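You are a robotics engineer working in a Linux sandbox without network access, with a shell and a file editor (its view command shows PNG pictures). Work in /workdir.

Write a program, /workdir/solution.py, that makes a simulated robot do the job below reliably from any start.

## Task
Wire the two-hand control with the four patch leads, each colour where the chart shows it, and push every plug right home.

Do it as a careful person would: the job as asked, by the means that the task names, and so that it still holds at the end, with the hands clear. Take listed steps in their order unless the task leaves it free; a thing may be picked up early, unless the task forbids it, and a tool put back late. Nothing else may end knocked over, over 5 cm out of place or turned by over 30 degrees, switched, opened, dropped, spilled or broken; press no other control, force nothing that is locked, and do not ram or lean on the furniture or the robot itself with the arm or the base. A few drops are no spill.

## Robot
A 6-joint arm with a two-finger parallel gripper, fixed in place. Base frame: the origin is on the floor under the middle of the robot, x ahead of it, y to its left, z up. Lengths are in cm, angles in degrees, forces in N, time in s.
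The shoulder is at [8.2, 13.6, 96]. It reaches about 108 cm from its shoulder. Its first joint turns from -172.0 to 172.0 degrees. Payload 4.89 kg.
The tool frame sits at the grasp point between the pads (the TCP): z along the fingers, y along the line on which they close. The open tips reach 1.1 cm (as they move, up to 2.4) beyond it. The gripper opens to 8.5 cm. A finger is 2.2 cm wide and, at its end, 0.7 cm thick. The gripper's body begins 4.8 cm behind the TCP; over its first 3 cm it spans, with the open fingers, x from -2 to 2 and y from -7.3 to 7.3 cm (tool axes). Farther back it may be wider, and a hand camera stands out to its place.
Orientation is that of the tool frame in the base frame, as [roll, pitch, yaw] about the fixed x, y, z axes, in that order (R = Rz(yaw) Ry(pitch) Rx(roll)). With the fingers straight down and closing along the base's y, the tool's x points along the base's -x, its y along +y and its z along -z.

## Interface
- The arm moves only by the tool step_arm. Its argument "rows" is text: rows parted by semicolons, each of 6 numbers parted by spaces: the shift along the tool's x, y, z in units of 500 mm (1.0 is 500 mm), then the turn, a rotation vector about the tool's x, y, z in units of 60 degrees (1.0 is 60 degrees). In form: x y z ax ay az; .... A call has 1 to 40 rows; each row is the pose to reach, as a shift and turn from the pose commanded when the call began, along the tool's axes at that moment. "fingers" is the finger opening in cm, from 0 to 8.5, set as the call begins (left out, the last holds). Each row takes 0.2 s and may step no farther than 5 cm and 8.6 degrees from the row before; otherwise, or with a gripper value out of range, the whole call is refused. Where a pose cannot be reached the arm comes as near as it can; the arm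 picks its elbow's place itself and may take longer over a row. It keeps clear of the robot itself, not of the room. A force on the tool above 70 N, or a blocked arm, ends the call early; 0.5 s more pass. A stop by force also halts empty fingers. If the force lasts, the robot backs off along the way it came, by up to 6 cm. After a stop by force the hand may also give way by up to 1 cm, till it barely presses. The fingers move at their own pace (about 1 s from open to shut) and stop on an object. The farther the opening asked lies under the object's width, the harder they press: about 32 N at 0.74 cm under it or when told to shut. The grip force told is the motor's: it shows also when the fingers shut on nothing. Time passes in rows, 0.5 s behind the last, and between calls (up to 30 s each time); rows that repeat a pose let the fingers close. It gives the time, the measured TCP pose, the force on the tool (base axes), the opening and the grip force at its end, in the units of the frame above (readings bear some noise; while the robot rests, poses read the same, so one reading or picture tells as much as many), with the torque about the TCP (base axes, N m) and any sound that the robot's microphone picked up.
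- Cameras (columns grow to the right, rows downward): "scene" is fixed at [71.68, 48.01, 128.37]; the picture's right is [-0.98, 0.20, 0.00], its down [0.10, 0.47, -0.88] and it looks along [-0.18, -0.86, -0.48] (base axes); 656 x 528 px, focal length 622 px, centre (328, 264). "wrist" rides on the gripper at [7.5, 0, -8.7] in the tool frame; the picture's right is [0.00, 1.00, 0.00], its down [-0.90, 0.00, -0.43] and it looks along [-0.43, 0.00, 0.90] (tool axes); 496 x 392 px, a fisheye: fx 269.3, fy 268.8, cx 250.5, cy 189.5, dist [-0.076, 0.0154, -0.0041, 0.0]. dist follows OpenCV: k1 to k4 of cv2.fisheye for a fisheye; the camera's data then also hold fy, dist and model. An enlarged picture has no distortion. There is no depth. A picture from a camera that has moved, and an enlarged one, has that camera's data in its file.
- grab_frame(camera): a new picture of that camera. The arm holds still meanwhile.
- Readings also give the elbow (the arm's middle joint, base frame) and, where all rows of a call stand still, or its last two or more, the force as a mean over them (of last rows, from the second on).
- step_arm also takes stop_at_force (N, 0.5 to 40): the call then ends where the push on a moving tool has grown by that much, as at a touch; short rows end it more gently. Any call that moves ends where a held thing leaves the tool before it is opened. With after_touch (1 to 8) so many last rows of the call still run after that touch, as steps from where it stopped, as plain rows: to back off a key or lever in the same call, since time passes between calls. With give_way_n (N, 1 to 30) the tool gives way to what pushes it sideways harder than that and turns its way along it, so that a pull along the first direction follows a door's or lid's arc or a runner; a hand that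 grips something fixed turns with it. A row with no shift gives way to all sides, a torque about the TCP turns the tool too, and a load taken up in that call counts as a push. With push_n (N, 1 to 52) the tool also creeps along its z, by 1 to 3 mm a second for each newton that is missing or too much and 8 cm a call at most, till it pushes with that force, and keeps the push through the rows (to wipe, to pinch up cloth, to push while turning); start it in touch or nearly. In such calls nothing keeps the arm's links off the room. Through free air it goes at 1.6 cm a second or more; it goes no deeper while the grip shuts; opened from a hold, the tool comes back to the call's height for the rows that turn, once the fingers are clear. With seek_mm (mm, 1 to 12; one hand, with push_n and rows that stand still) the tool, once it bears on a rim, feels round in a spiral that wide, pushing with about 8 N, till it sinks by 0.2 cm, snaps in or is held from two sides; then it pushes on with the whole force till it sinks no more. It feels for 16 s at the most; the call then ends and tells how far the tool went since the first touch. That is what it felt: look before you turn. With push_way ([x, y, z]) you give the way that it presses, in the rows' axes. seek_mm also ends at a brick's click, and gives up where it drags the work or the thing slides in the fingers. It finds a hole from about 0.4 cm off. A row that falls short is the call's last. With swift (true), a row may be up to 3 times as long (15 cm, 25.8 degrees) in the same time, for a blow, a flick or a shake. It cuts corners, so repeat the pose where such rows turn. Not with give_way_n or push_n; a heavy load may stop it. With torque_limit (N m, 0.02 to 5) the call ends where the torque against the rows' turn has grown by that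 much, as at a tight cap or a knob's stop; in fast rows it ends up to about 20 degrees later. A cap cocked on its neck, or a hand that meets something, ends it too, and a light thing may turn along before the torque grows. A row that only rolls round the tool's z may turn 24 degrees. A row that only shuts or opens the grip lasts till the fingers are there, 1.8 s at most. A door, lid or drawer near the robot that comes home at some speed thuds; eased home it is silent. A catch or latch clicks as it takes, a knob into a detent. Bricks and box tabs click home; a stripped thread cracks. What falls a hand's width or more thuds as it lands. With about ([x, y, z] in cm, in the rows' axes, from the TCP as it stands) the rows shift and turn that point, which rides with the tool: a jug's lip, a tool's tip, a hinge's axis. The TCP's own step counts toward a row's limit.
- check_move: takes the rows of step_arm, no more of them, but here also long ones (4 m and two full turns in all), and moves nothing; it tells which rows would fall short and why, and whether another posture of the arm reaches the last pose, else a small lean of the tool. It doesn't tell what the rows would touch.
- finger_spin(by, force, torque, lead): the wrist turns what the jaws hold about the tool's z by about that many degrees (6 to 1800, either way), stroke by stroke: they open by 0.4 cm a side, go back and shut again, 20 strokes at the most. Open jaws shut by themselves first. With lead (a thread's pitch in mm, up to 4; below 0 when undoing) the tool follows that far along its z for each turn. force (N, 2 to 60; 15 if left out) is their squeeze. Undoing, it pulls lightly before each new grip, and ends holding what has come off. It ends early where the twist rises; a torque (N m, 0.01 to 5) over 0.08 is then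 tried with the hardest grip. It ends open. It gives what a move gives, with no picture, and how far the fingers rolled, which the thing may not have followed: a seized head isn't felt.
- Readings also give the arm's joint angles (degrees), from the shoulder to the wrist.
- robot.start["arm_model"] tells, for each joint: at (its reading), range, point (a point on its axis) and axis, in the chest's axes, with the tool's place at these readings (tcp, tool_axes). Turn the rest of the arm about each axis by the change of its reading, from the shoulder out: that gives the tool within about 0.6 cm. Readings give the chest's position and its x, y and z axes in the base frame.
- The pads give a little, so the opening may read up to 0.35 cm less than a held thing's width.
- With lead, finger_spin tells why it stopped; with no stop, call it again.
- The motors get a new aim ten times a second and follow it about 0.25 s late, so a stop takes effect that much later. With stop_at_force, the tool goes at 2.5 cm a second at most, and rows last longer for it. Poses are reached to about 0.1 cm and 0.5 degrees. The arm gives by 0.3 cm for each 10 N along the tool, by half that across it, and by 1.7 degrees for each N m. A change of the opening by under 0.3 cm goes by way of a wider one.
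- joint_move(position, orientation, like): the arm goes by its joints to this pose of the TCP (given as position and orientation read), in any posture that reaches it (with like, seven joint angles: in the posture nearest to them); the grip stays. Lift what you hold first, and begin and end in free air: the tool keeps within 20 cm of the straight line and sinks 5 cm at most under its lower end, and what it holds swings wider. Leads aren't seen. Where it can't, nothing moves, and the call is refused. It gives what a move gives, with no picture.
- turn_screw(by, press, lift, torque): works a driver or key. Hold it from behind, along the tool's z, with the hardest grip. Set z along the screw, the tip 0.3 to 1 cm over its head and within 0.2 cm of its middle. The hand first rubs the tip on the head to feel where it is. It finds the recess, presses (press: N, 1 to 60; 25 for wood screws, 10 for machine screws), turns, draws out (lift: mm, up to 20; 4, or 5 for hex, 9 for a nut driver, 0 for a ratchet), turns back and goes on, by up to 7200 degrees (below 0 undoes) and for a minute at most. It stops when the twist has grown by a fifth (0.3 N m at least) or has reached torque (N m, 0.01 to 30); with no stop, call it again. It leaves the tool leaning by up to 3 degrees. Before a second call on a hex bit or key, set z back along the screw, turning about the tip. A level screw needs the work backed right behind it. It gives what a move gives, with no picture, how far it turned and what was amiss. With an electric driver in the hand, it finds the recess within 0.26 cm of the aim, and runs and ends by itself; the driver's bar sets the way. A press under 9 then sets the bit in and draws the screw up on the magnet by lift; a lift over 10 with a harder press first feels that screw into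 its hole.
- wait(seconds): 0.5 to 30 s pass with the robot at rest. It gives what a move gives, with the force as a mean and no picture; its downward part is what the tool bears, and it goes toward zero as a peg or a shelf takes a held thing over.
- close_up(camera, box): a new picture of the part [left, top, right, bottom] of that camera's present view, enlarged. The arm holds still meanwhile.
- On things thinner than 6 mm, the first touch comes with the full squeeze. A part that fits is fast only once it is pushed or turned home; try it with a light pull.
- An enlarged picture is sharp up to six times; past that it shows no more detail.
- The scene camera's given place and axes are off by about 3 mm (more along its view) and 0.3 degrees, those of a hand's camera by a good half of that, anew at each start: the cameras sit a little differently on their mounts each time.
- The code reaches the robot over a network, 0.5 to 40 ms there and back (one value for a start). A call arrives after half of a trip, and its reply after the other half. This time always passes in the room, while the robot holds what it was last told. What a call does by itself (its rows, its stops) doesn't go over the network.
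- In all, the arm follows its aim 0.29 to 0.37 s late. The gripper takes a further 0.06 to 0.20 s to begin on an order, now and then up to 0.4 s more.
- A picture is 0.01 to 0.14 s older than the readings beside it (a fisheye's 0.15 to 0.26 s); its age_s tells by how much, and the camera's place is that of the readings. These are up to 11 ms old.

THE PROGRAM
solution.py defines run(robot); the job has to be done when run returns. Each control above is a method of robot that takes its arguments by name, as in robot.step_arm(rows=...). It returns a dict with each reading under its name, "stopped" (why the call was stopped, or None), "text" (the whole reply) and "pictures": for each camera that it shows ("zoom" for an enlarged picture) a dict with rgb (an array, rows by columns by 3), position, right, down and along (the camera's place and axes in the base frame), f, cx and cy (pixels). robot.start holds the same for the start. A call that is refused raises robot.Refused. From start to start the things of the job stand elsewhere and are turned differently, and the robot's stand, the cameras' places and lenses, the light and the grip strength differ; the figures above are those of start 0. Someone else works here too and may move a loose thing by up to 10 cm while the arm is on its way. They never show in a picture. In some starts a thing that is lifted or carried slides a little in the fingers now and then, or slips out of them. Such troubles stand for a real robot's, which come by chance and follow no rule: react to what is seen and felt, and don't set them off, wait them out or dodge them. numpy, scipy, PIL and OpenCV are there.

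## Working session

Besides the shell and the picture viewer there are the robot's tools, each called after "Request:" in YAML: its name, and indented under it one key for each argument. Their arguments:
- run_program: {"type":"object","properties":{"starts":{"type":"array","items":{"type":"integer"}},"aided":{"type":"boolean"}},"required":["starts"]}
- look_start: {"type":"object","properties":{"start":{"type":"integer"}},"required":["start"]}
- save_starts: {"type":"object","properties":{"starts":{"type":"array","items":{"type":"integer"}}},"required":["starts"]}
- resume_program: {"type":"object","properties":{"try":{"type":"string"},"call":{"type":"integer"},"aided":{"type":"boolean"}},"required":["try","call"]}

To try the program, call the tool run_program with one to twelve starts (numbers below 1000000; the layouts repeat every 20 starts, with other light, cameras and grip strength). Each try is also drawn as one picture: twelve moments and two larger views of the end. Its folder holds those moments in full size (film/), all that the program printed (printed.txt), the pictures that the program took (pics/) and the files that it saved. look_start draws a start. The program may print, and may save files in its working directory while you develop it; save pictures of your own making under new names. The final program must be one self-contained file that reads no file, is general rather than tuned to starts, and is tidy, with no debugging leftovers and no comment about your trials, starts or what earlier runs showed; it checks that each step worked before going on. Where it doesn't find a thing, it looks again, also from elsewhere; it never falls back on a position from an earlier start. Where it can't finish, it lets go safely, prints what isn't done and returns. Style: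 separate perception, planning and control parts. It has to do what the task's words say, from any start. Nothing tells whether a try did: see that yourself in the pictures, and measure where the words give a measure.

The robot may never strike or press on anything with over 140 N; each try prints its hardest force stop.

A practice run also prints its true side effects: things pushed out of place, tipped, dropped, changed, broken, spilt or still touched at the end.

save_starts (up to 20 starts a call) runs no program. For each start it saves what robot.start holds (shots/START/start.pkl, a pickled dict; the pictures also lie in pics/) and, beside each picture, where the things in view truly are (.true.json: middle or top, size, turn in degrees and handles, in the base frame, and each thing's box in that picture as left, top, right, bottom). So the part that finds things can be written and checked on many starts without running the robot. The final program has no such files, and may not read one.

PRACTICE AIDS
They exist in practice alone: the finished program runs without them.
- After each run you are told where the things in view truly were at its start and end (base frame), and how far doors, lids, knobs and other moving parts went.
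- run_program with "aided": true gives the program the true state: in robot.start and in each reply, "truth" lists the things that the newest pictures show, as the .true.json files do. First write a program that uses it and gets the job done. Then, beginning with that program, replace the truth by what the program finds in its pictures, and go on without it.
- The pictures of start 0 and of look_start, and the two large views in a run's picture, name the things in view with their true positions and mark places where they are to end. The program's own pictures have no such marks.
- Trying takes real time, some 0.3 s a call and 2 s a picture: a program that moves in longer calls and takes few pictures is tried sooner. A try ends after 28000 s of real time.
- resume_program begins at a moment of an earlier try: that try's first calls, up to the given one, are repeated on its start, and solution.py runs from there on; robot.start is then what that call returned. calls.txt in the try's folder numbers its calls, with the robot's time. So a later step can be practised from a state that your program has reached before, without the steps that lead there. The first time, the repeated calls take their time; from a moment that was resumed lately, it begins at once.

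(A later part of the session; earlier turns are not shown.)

View /workdir/v/scene0.png

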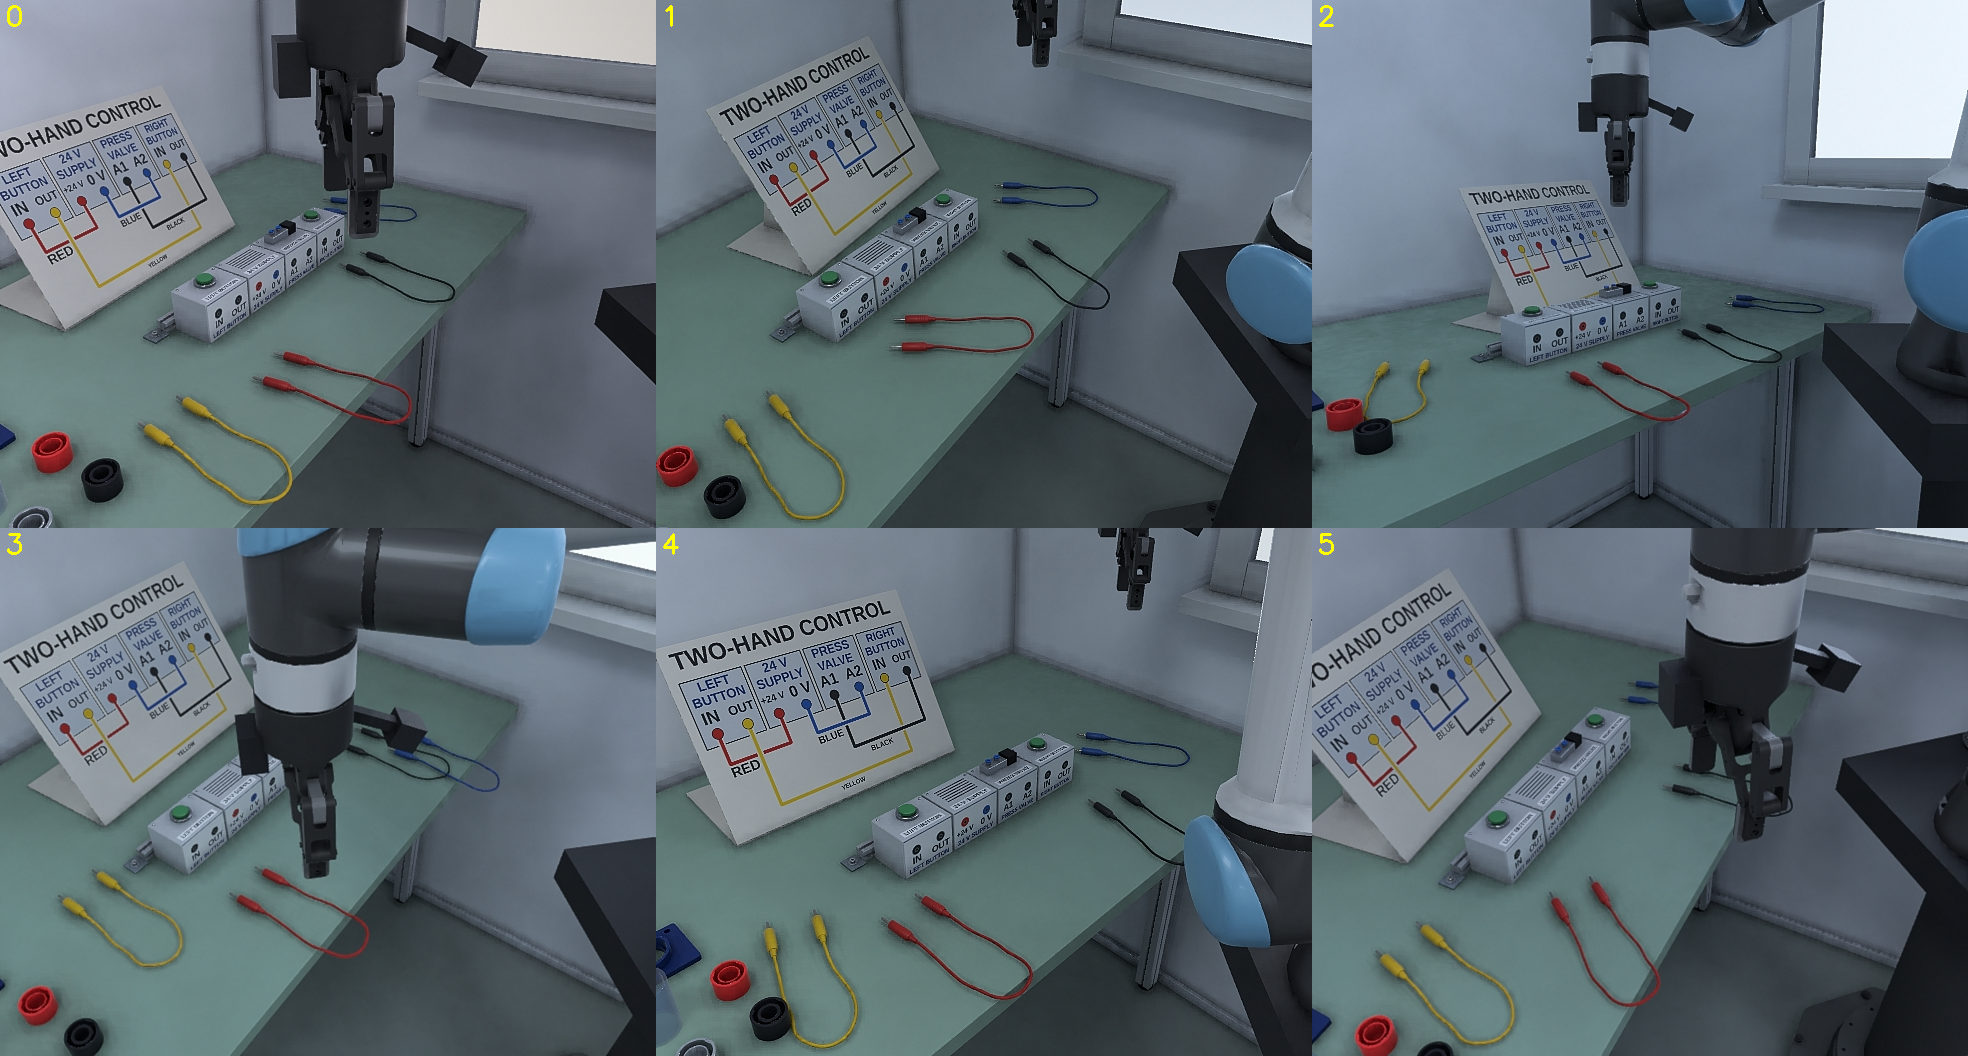

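View /workdir/v/scene1.png

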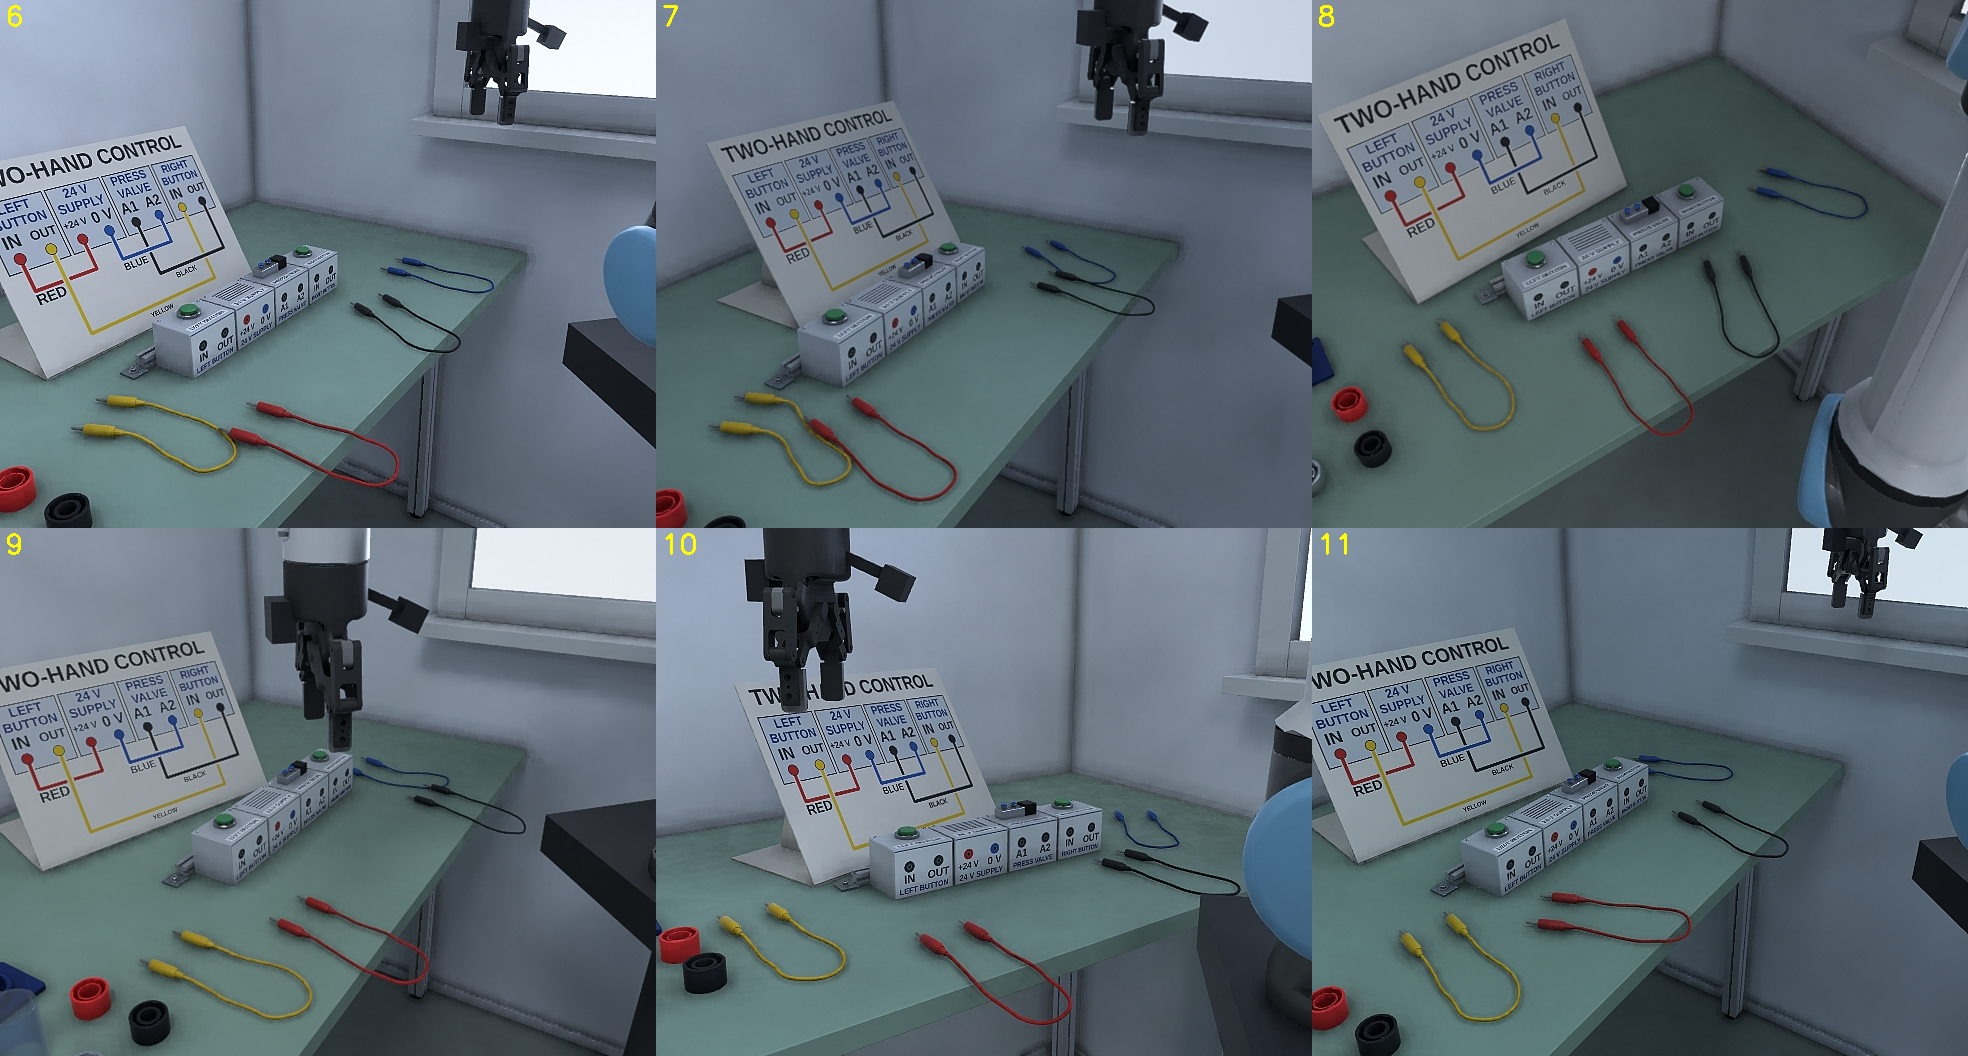

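View /workdir/v/scene2.png

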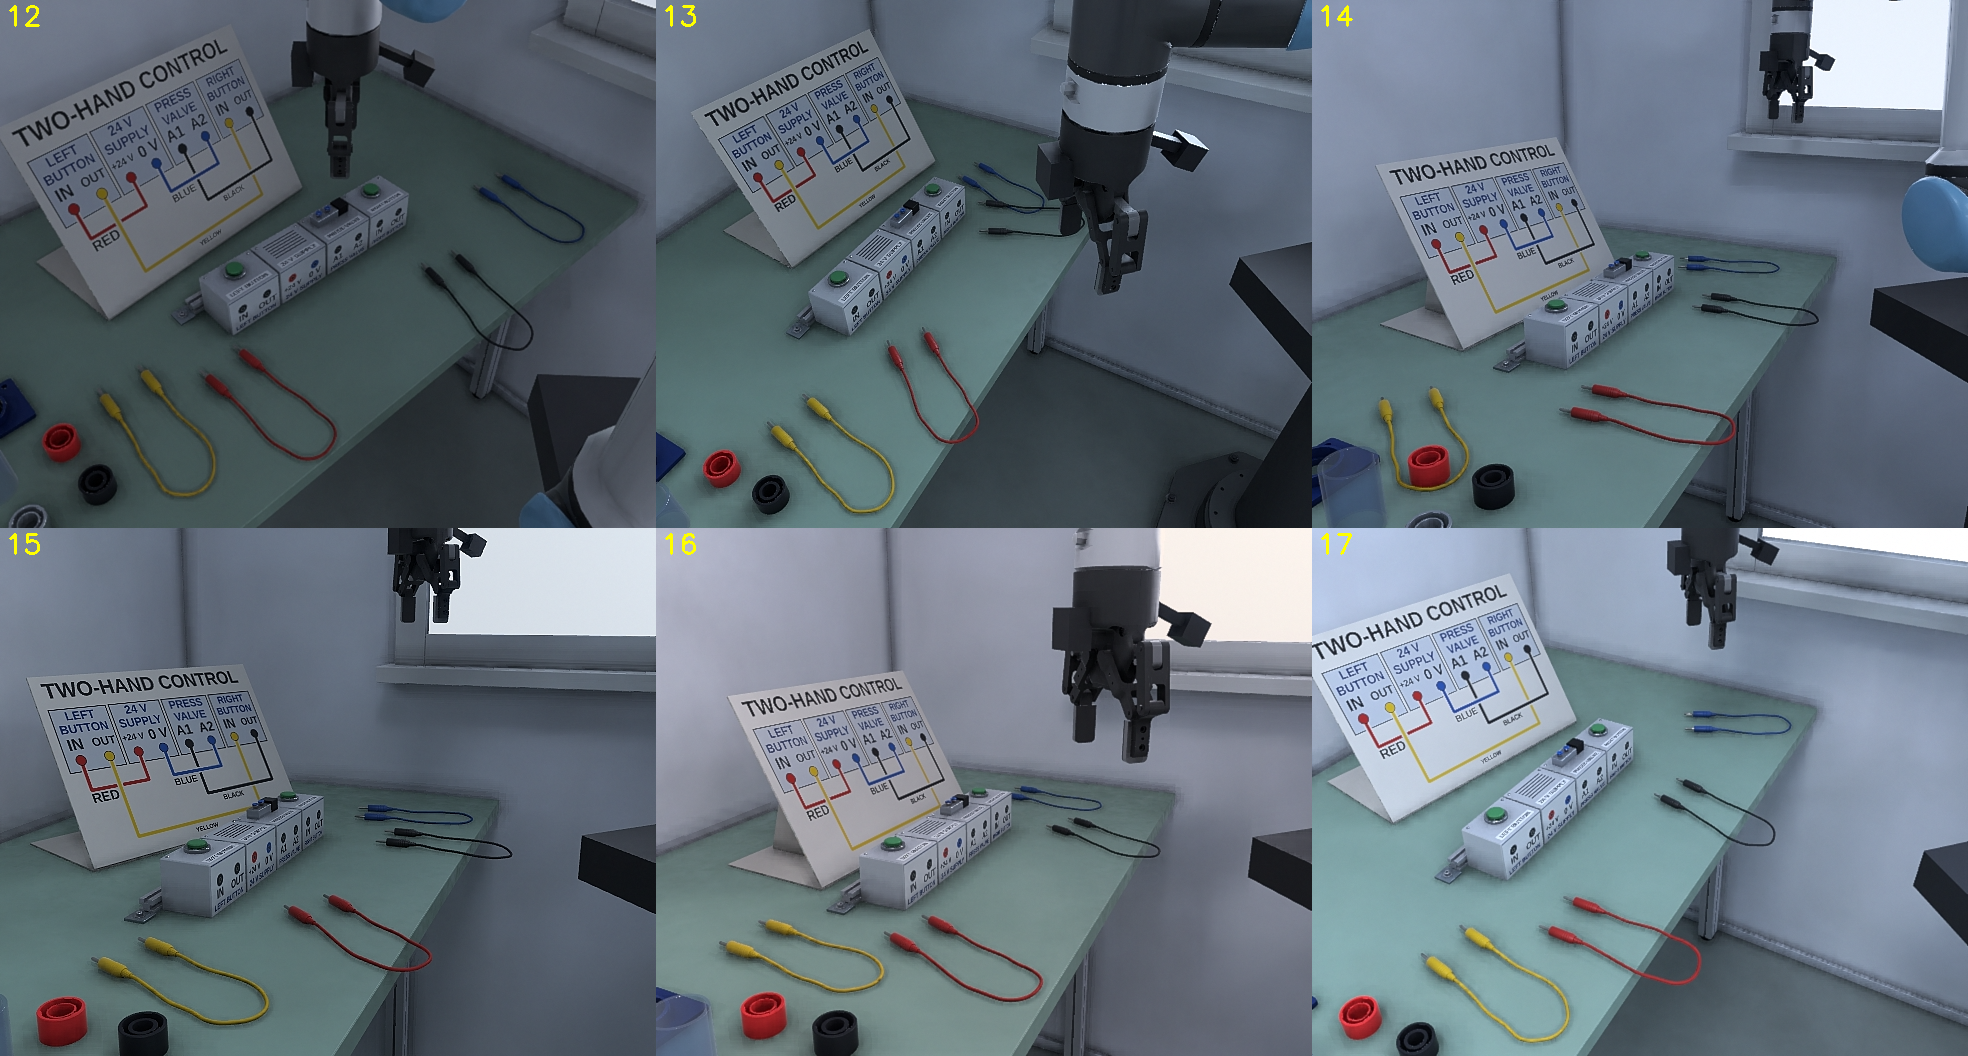

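View /workdir/v/scene3.png

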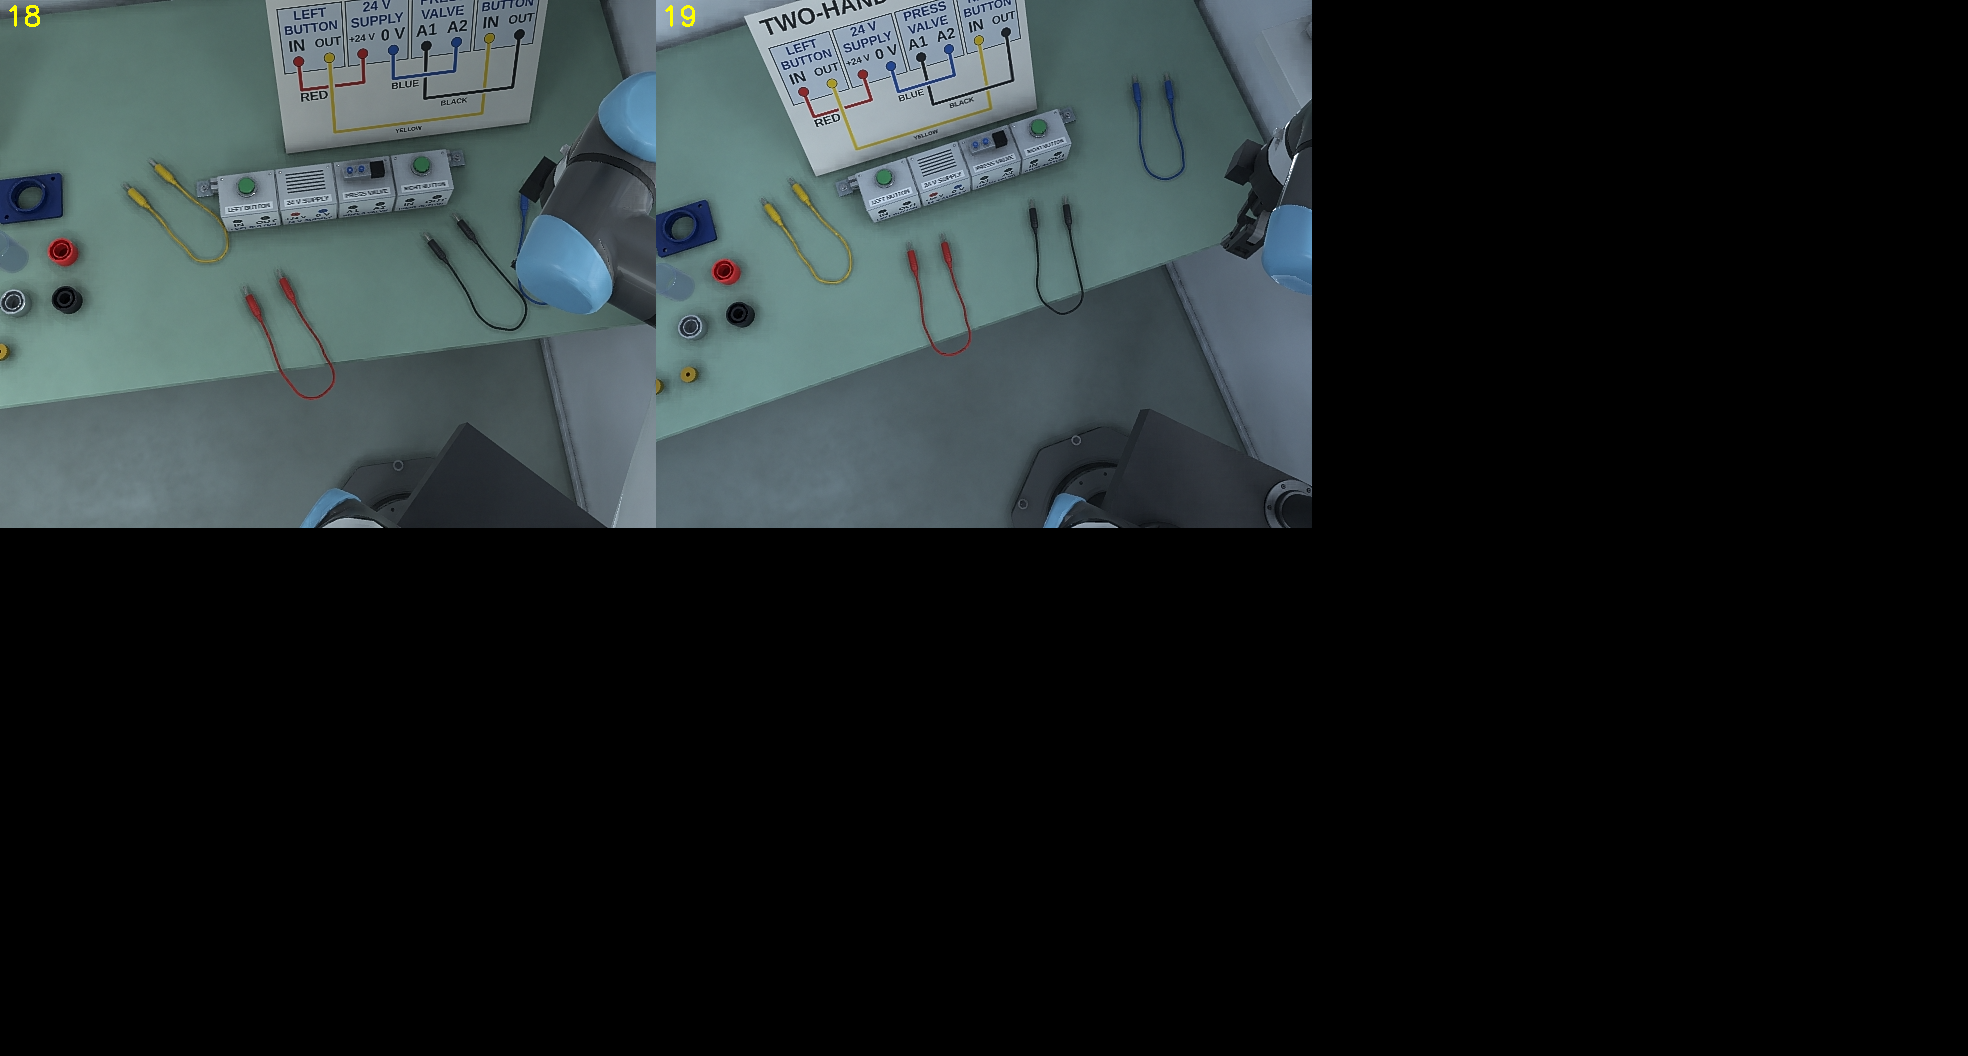

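View /workdir/v/wrist0.png

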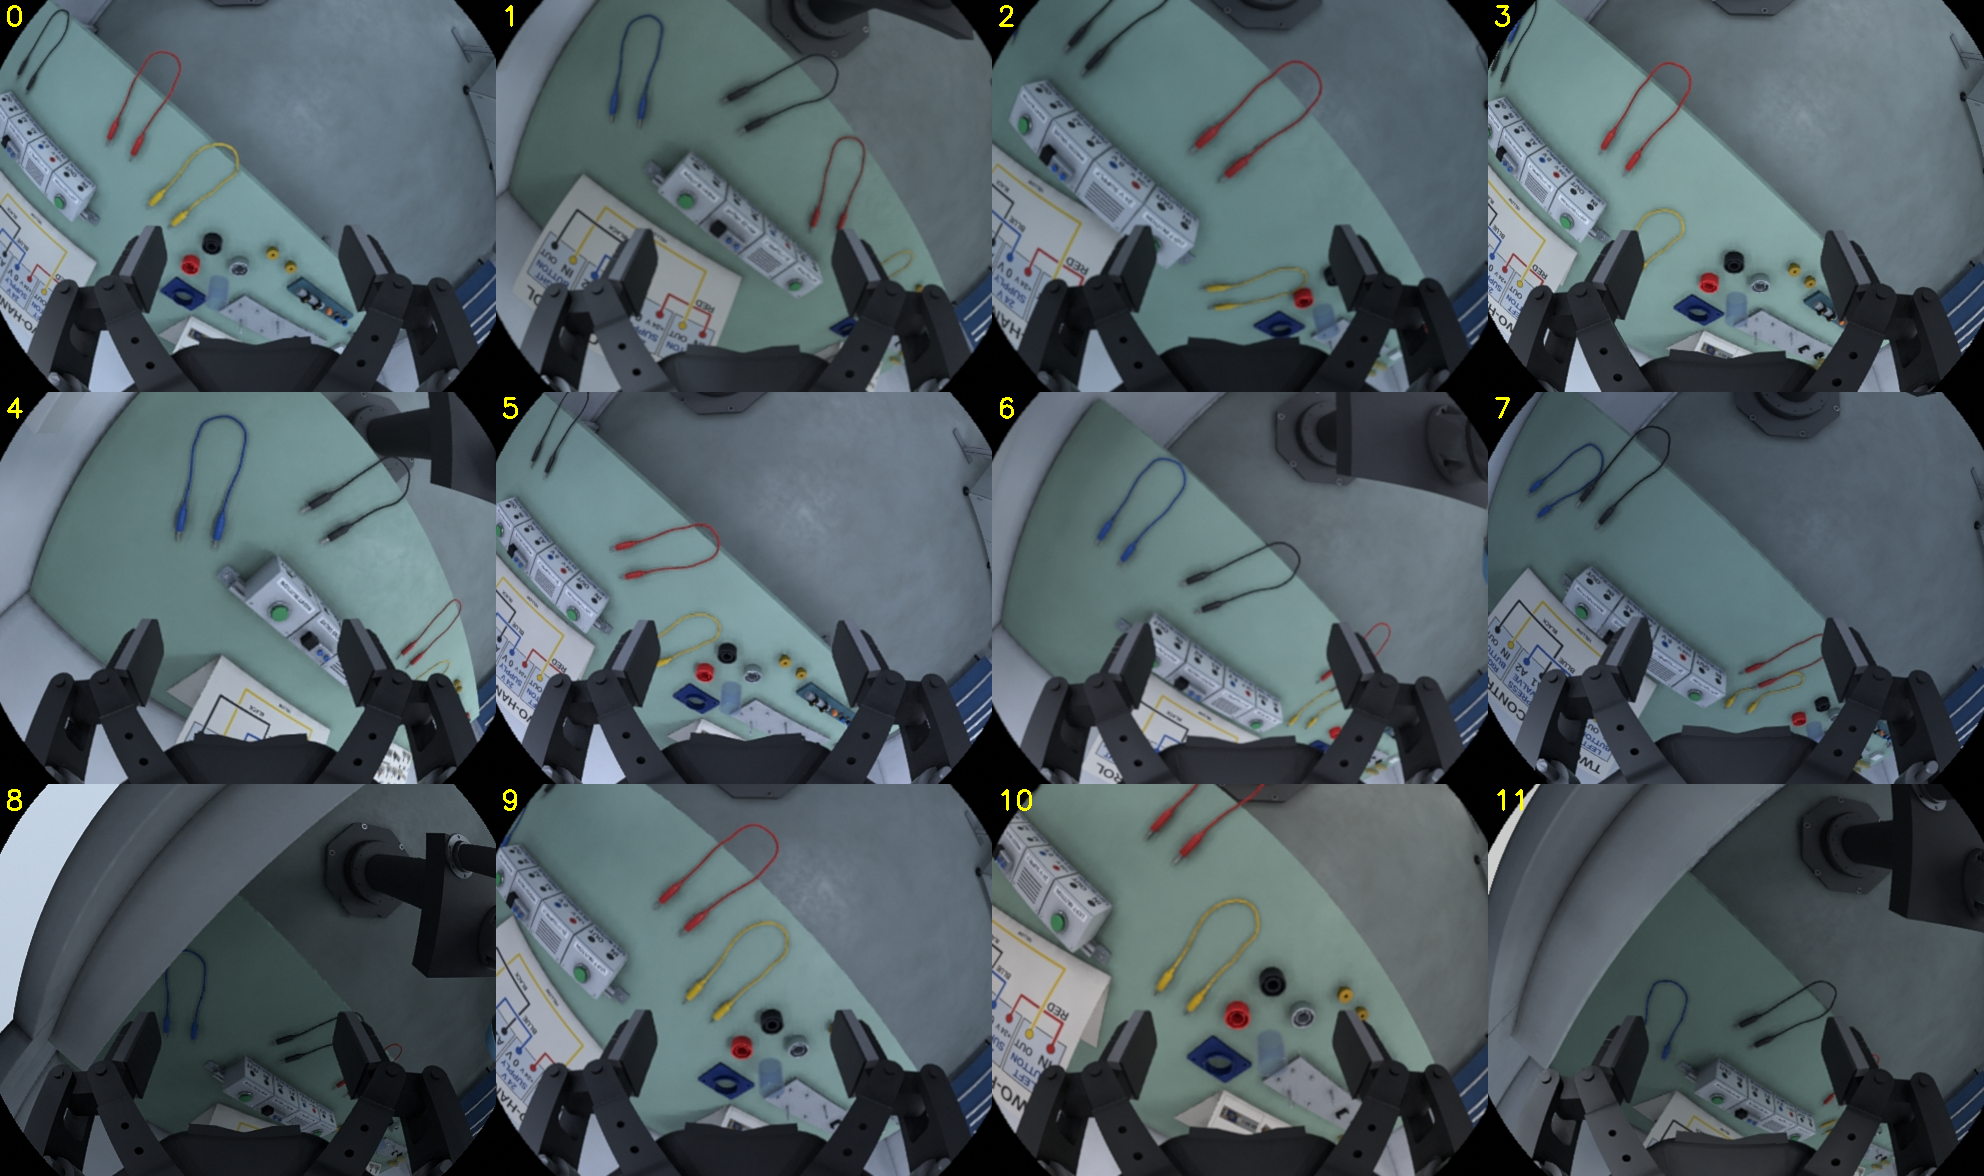

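```bash
cd /workdir; cat > /tmp/a.py <<'E'
import json
names=set()
for i in range(20):
    T={}
    for c in ['scene','wrist']:
        for t in json.load(open(f'shots/{i}/pics/000_{c}.true.json'))['things']:
            T[(t['name'],tuple(t['centre']))]=t; names.add(t['name'])
    print(i,' | '.join(f"{t['name'][:3]}{t['centre']} {t.get('yaw')}" for t in T.values() if 'plug' in t['name']).replace(', ',',').replace(',74.6',''))
    print('     ',' | '.join(f"{t['name']}{t['centre']} {t.get('yaw')}" for t in T.values() if 'plug' not in t['name'] and 'lead' not in t['name']))
print(names)
E
python3 /tmp/a.py; python3 -c "import mujoco" ; pip list 2>/dev/null | head -50
```

```text
0 red[66.9,-16.5] -125.0 | red[63.5,-21.3] -125.0 | yel[81.8,-10.2] -138.0 | yel[77.3,-14.2] -138.0 | bla[49.3,-44.3] -141.0 | bla[44.7,-48.1] -141.0 | blu[48.5,-69.2] -115.0 | blu[45.9,-74.6] -115.0
      black workpiece[86.6, -3.2, 75.2] -135.0 | brass thumb nut[88.9, 9.0, 75.1] -135.0
1 red[60.7,-13.5] -100.0 | red[59.7,-19.4] -100.0 | yel[83.7,-3.2] -148.0 | yel[78.6,-6.3] -148.0 | bla[40.9,-32.3] -152.0 | bla[35.7,-35.0] -152.0 | blu[37.8,-51.3] -105.0 | blu[36.3,-57.1] -105.0
      right hand button[51.3, -42.6, 81.6] None | left hand button[70.9, -23.1, 81.6] None
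2 red[55.3,-11.6] -138.0 | red[50.9,-15.6] -138.0 | yel[85.0,-14.8] -169.0 | yel[79.1,-15.9] -169.0 | bla[37.6,-32.3] -143.0 | bla[32.7,-35.9] -143.0 | blu[25.2,-52.6] -107.0 | blu[23.5,-58.3] -107.0
      left hand button[63.8, -23.1, 81.6] None | right hand button[44.3, -42.6, 81.6] None | black workpiece[76.0, 7.4, 75.2] -135.0 | red workpiece[82.0, 2.1, 75.2] -135.0
3 red[62.9,-24.3] -133.0 | red[58.8,-28.7] -133.0 | yel[87.5,-28.0] -136.0 | yel[83.2,-32.2] -136.0 | bla[40.6,-56.4] -131.0 | bla[36.7,-61.0] -132.0 | blu[31.9,-53.6] -132.0 | blu[27.3,-57.4] -138.0
      black workpiece[83.1, -6.7, 75.2] -135.0 | left hand button[70.9, -37.2, 81.6] None | brass thumb nut[85.3, 5.4, 75.1] -135.0
4 red[57.0,-14.1] -131.0 | red[53.1,-18.6] -131.0 | yel[72.6,-12.5] -157.0 | yel[67.0,-14.8] -157.0 | bla[27.5,-40.9] -146.0 | bla[22.5,-44.2] -146.0 | blu[27.4,-58.7] -105.0 | blu[25.8,-64.5] -105.0
      right hand button[37.2, -49.6, 81.6] None
5 red[65.6,-10.8] -170.0 | red[59.7,-11.8] -170.0 | yel[87.6,-8.4] -148.0 | yel[82.5,-11.6] -148.0 | bla[41.4,-28.7] -128.0 | bla[37.7,-33.3] -128.0 | blu[40.0,-57.1] -123.0 | blu[36.8,-62.1] -123.0
      black workpiece[83.1, 7.4, 75.2] -135.0
6 red[62.6,-13.4] -128.0 | red[59.0,-18.0] -128.0 | yel[79.1,-17.9] -111.0 | yel[76.9,-23.5] -111.0 | bla[40.2,-43.0] -158.0 | bla[34.6,-45.2] -158.0 | blu[30.0,-57.1] -135.0 | blu[25.8,-61.3] -135.0
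      right hand button[47.8, -53.2, 81.6] None
7 red[81.4,-15.8] -149.0 | red[76.2,-18.9] -149.0 | yel[91.2,-18.3] -114.0 | yel[88.7,-23.7] -114.0 | bla[43.3,-45.0] -141.0 | bla[38.7,-48.7] -141.0 | blu[40.4,-60.8] -162.0 | blu[34.7,-62.7] -162.0
      right hand button[58.4, -49.7, 81.6] None | left hand button[77.9, -30.1, 81.6] None
8 red[53.8,-28.1] -135.0 | red[49.6,-32.4] -135.0 | yel[78.2,-22.0] -124.0 | yel[74.8,-26.9] -124.0 | bla[39.0,-47.0] -158.0 | bla[33.4,-49.3] -158.0 | blu[31.9,-67.4] -103.0 | blu[30.5,-73.2] -103.0
      
9 red[58.9,-12.5] -141.0 | red[54.3,-16.2] -141.0 | yel[74.8,-8.9] -132.0 | yel[70.8,-13.3] -132.0 | bla[28.3,-41.0] -143.0 | bla[23.5,-44.6] -143.0 | blu[36.2,-56.9] -151.0 | blu[31.0,-59.8] -151.0
      left hand button[63.8, -30.1, 81.6] None | black workpiece[76.0, 0.4, 75.2] -135.0 | red workpiece[82.0, -4.9, 75.2] -135.0 | silver workpiece[82.0, 5.7, 75.2] -135.0
10 red[45.8,-15.3] -135.0 | red[41.6,-19.5] -135.0 | yel[70.0,-15.8] -128.0 | yel[66.3,-20.5] -128.0 | bla[26.2,-45.4] -124.0 | bla[22.9,-50.4] -124.0 | blu[24.7,-73.1] -169.0 | blu[18.8,-74.3] -169.0
      black workpiece[65.4, -3.2, 75.2] -135.0 | red workpiece[71.4, -8.5, 75.2] -135.0 | left hand button[53.2, -33.7, 81.6] None | silver workpiece[71.4, 2.1, 75.2] -135.0
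11 red[68.9,-19.5] -111.0 | red[66.7,-25.1] -111.0 | yel[85.6,-19.4] -150.0 | yel[80.4,-22.3] -150.0 | bla[44.4,-44.6] -149.0 | bla[39.3,-47.7] -149.0 | blu[48.5,-64.9] -114.0 | blu[46.1,-70.3] -114.0
      
12 red[58.2,-22.5] -131.0 | red[54.2,-27.0] -131.0 | yel[71.3,-18.7] -137.0 | yel[66.9,-22.7] -137.0 | bla[27.5,-44.6] -147.0 | bla[22.5,-47.8] -147.0 | blu[16.6,-65.8] -139.0 | blu[12.1,-69.7] -139.0
      left hand button[56.7, -37.2, 81.6] None | right hand button[37.2, -56.7, 81.6] None | wiring chart[69.8, -55.4, 87.3] -128.0
13 red[75.3,-21.9] -169.0 | red[69.5,-23.0] -169.0 | yel[92.7,-12.3] -146.0 | yel[87.7,-15.6] -146.0 | bla[52.2,-45.9] -108.0 | bla[50.1,-54.5] -118.0 | blu[52.6,-63.9] -151.0 | blu[47.9,-67.8] -150.0
      
14 red[68.4,-7.7] -129.0 | red[64.6,-12.4] -129.0 | yel[90.8,-16.5] -170.0 | yel[84.9,-17.6] -170.0 | bla[40.0,-34.2] -130.0 | bla[36.2,-38.7] -130.0 | blu[34.1,-55.9] -115.0 | blu[31.5,-61.4] -115.0
      right hand button[47.8, -46.1, 81.6] None
15 red[57.9,-23.7] -168.0 | red[52.1,-25.0] -168.0 | yel[80.5,-18.8] -151.0 | yel[75.2,-21.7] -151.0 | bla[33.9,-43.7] -131.0 | bla[30.0,-48.1] -131.0 | blu[30.4,-58.5] -122.0 | blu[27.2,-63.5] -122.0
      right hand button[47.8, -53.2, 81.6] None
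16 red[70.1,-19.3] -154.0 | red[64.7,-21.9] -154.0 | yel[88.3,-24.0] -139.0 | yel[83.8,-27.9] -139.0 | bla[34.8,-48.0] -157.0 | bla[29.3,-50.3] -157.0 | blu[34.5,-69.8] -140.0 | blu[29.9,-73.6] -140.0
      black workpiece[79.5, -3.2, 75.2] -135.0 | left hand button[67.3, -33.7, 81.6] None | brass thumb nut[81.8, 9.0, 75.1] -135.0 | red workpiece[85.6, -8.5, 75.2] -135.0
17 red[66.0,-25.9] -133.0 | red[61.9,-30.3] -133.0 | yel[81.0,-25.0] -144.0 | yel[76.2,-28.5] -144.0 | bla[43.5,-49.6] -147.0 | bla[38.5,-52.7] -147.0 | blu[30.3,-69.9] -108.0 | blu[28.5,-75.6] -108.0
      right hand button[51.3, -63.8, 81.6] None | left hand button[70.9, -44.3, 81.6] None
18 red[53.2,-17.2] -115.0 | red[50.7,-22.6] -115.0 | yel[80.2,-19.4] -95.0 | yel[79.6,-25.4] -95.0 | bla[35.6,-42.3] -108.0 | bla[33.8,-48.1] -108.0 | blu[28.7,-58.7] -149.0 | blu[23.5,-61.7] -149.0
      right hand button[44.3, -49.6, 81.6] None | wiring chart[57.0, -62.4, 87.3] -134.0
19 red[62.0,-28.4] -140.0 | red[57.4,-32.2] -140.0 | yel[88.4,-25.1] -116.0 | yel[85.8,-30.5] -116.0 | bla[46.3,-44.5] -148.0 | bla[41.2,-47.7] -148.0 | blu[39.2,-75.0] -150.0 | blu[34.0,-78.0] -150.0
      right hand button[51.3, -56.7, 81.6] None
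{'black plug', 'blue plug', 'wiring chart', 'red workpiece', 'black patch lead', 'blue patch lead', 'black workpiece', 'right hand button', 'brass thumb nut', 'yellow patch lead', 'yellow plug', 'red plug', 'red patch lead', 'left hand button', 'silver workpiece'}
```

```bash
cd /workdir; mkdir -p dev; cat > dev/base.py <<'E'
import numpy as np, cv2, pickle, time
from scipy.spatial.transform import Rotation as Rot

def unit(v):
    v=np.asarray(v,float); return v/np.linalg.norm(v)
def tool_axes(heading, lean=0.0):
    """heading: way that the tool's -x points (deg); lean: fingers tilt toward heading."""
    h=np.radians(heading); l=np.radians(lean)
    f=np.array([np.cos(h),np.sin(h),0]); up=np.array([0,0,1.])
    z=-up*np.cos(l)+f*np.sin(l); y=np.cross(up,f)
    return np.column_stack([np.cross(y,z),y,z])
class Arm:
    def __init__(s,robot):
        s.robot=robot; s.take(robot.start); s.n=0
    def take(s,r):
        s.r=r; s.p=np.array(r['position']); s.R=Rot.from_euler('xyz',r['orientation'],degrees=True).as_matrix(); return r
    def rows(s,poses,step=4.5,turn=8):
        out=[];p0,R0=s.p,s.R
        for p,R in poses:
            rv=Rot.from_matrix(R0.T@R).as_rotvec()
            n=max(1,int(np.ceil(max(np.linalg.norm(p-p0)/step,np.degrees(np.linalg.norm(rv))/turn))))
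            for k in range(1,n+1):
                pk=p0+(p-p0)*k/n; Rk=R0@Rot.from_rotvec(rv*k/n).as_matrix()
                out.append(np.r_[s.R.T@(pk-s.p)/50,Rot.from_matrix(s.R.T@Rk).as_rotvec(degrees=True)/60])
            p0,R0=p,R
        return '; '.join(' '.join(f'{x:.6f}' for x in r) for r in out)
    def go(s,p,R=None,step=4.5,turn=8,**kw):
        R=s.R if R is None else R
        t=time.time()
        r=s.take(s.robot.step_arm(rows=s.rows([(np.array(p,float),R)],step,turn),**kw))
        print('go',np.round(p,2),'err',np.round(s.p-p,2),np.round(Rot.from_matrix(R.T@s.R).as_rotvec(degrees=True),2),kw,r['stopped'],r['wrist_force'],r['grip_width'],r['finger_force'],'t',r['time_s'],list(r.get('pictures',{})),round(time.time()-t,1))
        return r
    def save(s,name,r):
        pickle.dump(dict(r),open(f'{name}.pkl','wb')); return r
E
cat dev/base.py > solution.py; cat >> solution.py <<'E'
def run(robot):
    a=Arm(robot)
    print(robot.start.get('truth'))
    u=unit([1,-1,0]); v=unit([1,1,0]); z=np.array([0,0,1.])
    c=np.array([61.1,-32.85,74.0])
    r=a.go(c-22*u+32*z,tool_axes(-45,-15))
    print(r['text']); print({k:v for k,v in r.items() if k not in('pictures','text')})
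    r=a.save('over',robot.grab_frame(camera='wrist')); print(r['text']); print(list(r))
    r=a.save('overz',robot.close_up(camera='wrist',box=[124,20,372,216])); print(r['text']); print({k:(v if k!='rgb' else v.shape) for k,v in r['pictures']['zoom'].items()})
    a.go(c-17*u+14*z,tool_axes(-45,20))
    r=a.save('front',robot.grab_frame(camera='wrist')); print(r['truth'])
    r=a.save('frontz',robot.close_up(camera='wrist',box=[60,60,440,230]));print({k:(v if k!='rgb' else v.shape) for k,v in r['pictures']['zoom'].items()})
    for i,s in enumerate([13.8,4.6,-4.6,-13.8]):
        a.go(c-10*u+7*z+s*v,tool_axes(-45,25))
        a.save(f'm{i}',robot.grab_frame(camera='wrist'))
        r=a.save(f'm{i}z',robot.close_up(camera='wrist',box=[160,90,340,232]));print({k:(v if k!='rgb' else v.shape) for k,v in r['pictures']['zoom'].items()})
    p=np.array([60.7,-13.5,74.6])
    a.go(p+8*z,tool_axes(-10,0))
    r=a.save('p',robot.grab_frame(camera='wrist')); print(r['truth'])
    r=a.save('pz',robot.close_up(camera='wrist',box=[190,120,310,240]));print({k:(v if k!='rgb' else v.shape) for k,v in r['pictures']['zoom'].items()})
    a.save('s',robot.grab_frame(camera='scene'))
    a.save('sz',robot.close_up(camera='scene',box=[130,240,290,368]))
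E
```

```text
(no output)
```

Request:
run_program:
  starts: [1]
  aided: true

```text
start 1: the program ran to its end; ended at 13 s after 23 calls; force stops 0; side effects: none; picture: runs/002_start1/film.png
truly, at the start (base frame, cm): red patch lead middle [48.8, -14.5, 74.3]; red plug middle [60.7, -13.5, 74.6], turned -100.0 degrees; red plug middle [59.7, -19.4, 74.6], turned -100.0 degrees; yellow patch lead middle [75.1, 5.0, 74.3]; yellow plug middle [83.7, -3.2, 74.6], turned -148.0 degrees; yellow plug middle [78.6, -6.3, 74.6], turned -148.0 degrees; black patch lead middle [32.9, -23.5, 74.2]; black plug middle [40.9, -32.3, 74.6], turned -152.0 degrees; black plug middle [35.7, -35.0, 74.6], turned -152.0 degrees; blue patch lead middle [25.9, -51.3, 74.3]; blue plug middle [37.8, -51.3, 74.6], turned -105.0 degrees; blue plug middle [36.3, -57.1, 74.6], turned -105.0 degrees; right hand button middle [51.3, -42.6, 81.6], slid to -0.0 (shut 0.0, open 0.4); left hand button middle [70.9, -23.1, 81.6], slid to -0.0 (shut 0.0, open 0.4)
truly, at the end (base frame, cm): red patch lead middle [48.8, -14.5, 74.3]; red plug middle [60.7, -13.5, 74.6], turned -100.0 degrees; red plug middle [59.7, -19.4, 74.6], turned -100.0 degrees; yellow patch lead middle [75.1, 5.0, 74.3]; yellow plug middle [83.7, -3.2, 74.6], turned -148.0 degrees; yellow plug middle [78.6, -6.3, 74.6], turned -148.0 degrees; black patch lead middle [32.9, -23.5, 74.2]; black plug middle [40.9, -32.3, 74.6], turned -152.0 degrees; black plug middle [35.7, -35.0, 74.6], turned -152.0 degrees; blue patch lead middle [25.9, -51.3, 74.3]; blue plug middle [37.8, -51.3, 74.6], turned -105.0 degrees; blue plug middle [36.3, -57.1, 74.6], turned -105.0 degrees; left hand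 button middle [70.9, -23.1, 81.6], slid to -0.0 (shut 0.0, open 0.4); right hand button middle [51.3, -42.6, 81.6], slid to -0.0 (shut 0.0, open 0.4); black workpiece middle [83.1, 7.4, 75.2], turned -135.0 degrees; red workpiece middle [89.1, 2.1, 75.2], turned -135.0 degrees
truly, parts that move: right hand button slides from 0 (shut) to 4 (open) mm: -0 at the start, -0 to -0 on the way, -0 at the end; left hand button slides from 0 (shut) to 4 (open) mm: -0 at the start, -0 to -0 on the way, -0 at the end
], 'top_z': 74.6}, {'name': 'red plug', 'centre': [60.7, -13.5, 74.6], 'size': [1.3, 1.3, 5.4], 'yaw': -100.0, 'tilt': 90, 'foot_top_z': [74.0, 75.3]}, {'name': 'red plug', 'centre': [59.7, -19.4, 74.6], 'size': [1.3, 1.3, 5.4], 'yaw': -100.0, 'tilt': 90, 'foot_top_z': [74.0, 75.3]}, {'name': 'yellow patch lead', 'centre': [75.1, 5.0, 74.3], 'corners': [[70.4, 9.0, 74.2], [76.8, -3.4, 74.6], [81.9, -0.2, 74.6], [74.5, 11.0, 74.2]], 'top_z': 74.6}, {'name': 'yellow plug', 'centre': [83.7, -3.2, 74.6], 'size': [1.3, 1.3, 5.4], 'yaw': -148.0, 'tilt': 90, 'foot_top_z': [74.0, 75.3]}, {'name': 'yellow plug', 'centre': [78.6, -6.3, 74.6], 'size': [1.3, 1.3, 5.4], 'yaw': -148.0, 'tilt': 90, 'foot_top_z': [74.0, 75.3]}, {'name': 'black patch lead', 'centre': [32.9, -23.5, 74.2], 'corners': [[27.9, -19.9, 73.9], [34.0, -32.0, 74.6], [39.3, -29.2, 74.6], [31.4, -17.4, 73.9]], 'top_z': 74.6}, {'name': 'black plug', 'centre': [40.9, -32.3, 74.6], 'size': [1.3, 1.3, 5.4], 'yaw': -152.0, 'tilt': 90, 'foot_top_z': [73.9, 75.3]}, {'name': 'black plug', 'centre': [35.7, -35.0, 74.6], 'size': [1.3, 1.3, 5.4], 'yaw': -152.0, 'tilt': 90, 'foot_top_z': [74.0, 75.3]}, {'name': 'blue patch lead', 'centre': [25.9, -51.3, 74.3], 'corners': [[21.1, -47.8, 74.2], [20.1, -53.0, 74.2], [32.9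, -56.2, 74.6], [34.4, -50.4, 74.6]], 'top_z': 74.6}, {'name': 'blue plug', 'centre': [37.8, -51.3, 74.6], 'size': [1.3, 1.3, 5.4], 'yaw': -105.0, 'tilt': 90, 'foot_top_z': [74.0, 75.3]}, {'name': 'blue plug', 'centre': [36.3, -57.1, 74.6], 'size': [1.3, 1.3, 5.4], 'yaw': -105.0, 'tilt': 90, 'foot_top_z': [74.0, 75.3]}, {'name': 'left hand button', 'centre': [70.9, -23.1, 81.6], 'handles': [[70.9, -23.1, 81.9]], 'moves': 'slides', 'axis': [0.0, 0.0, -1.0], 'now': -0.0, 'shut_open': [0.0, 0.4]}, {'name': 'right hand button', 'centre': [51.3, -42.6, 81.6], 'handles': [[51.3, -42.6, 81.9]], 'moves': 'slides', 'axis': [0.0, 0.0, -1.0], 'now': -0.0, 'shut_open': [0.0, 0.4]}, {'name': 'black workpiece', 'centre': [83.1, 7.4, 75.2], 'size': [4.0, 4.0, 2.5], 'yaw': -135.0, 'tilt': 0, 'foot_top_z': [74.0, 76.5]}, {'name': 'red workpiece', 'centre': [89.1, 2.1, 75.2], 'size': [4.0, 4.0, 2.5], 'yaw': -135.0, 'tilt': 0, 'foot_top_z': [74.0, 76.5]}]
{'position': array([ 53.25, -12.49,  91.09]), 'right': array([ 1.695e-01,  9.856e-01, -3.000e-04]), 'down': array([ 0.8876, -0.1526,  0.4344]), 'along': array([ 0.4281, -0.0739, -0.9007]), 'f': 1059.7, 'cx': 250.0, 'cy': 288.5, 'age_s': 0.182, 'rgb': (496, 496, 3)}
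```

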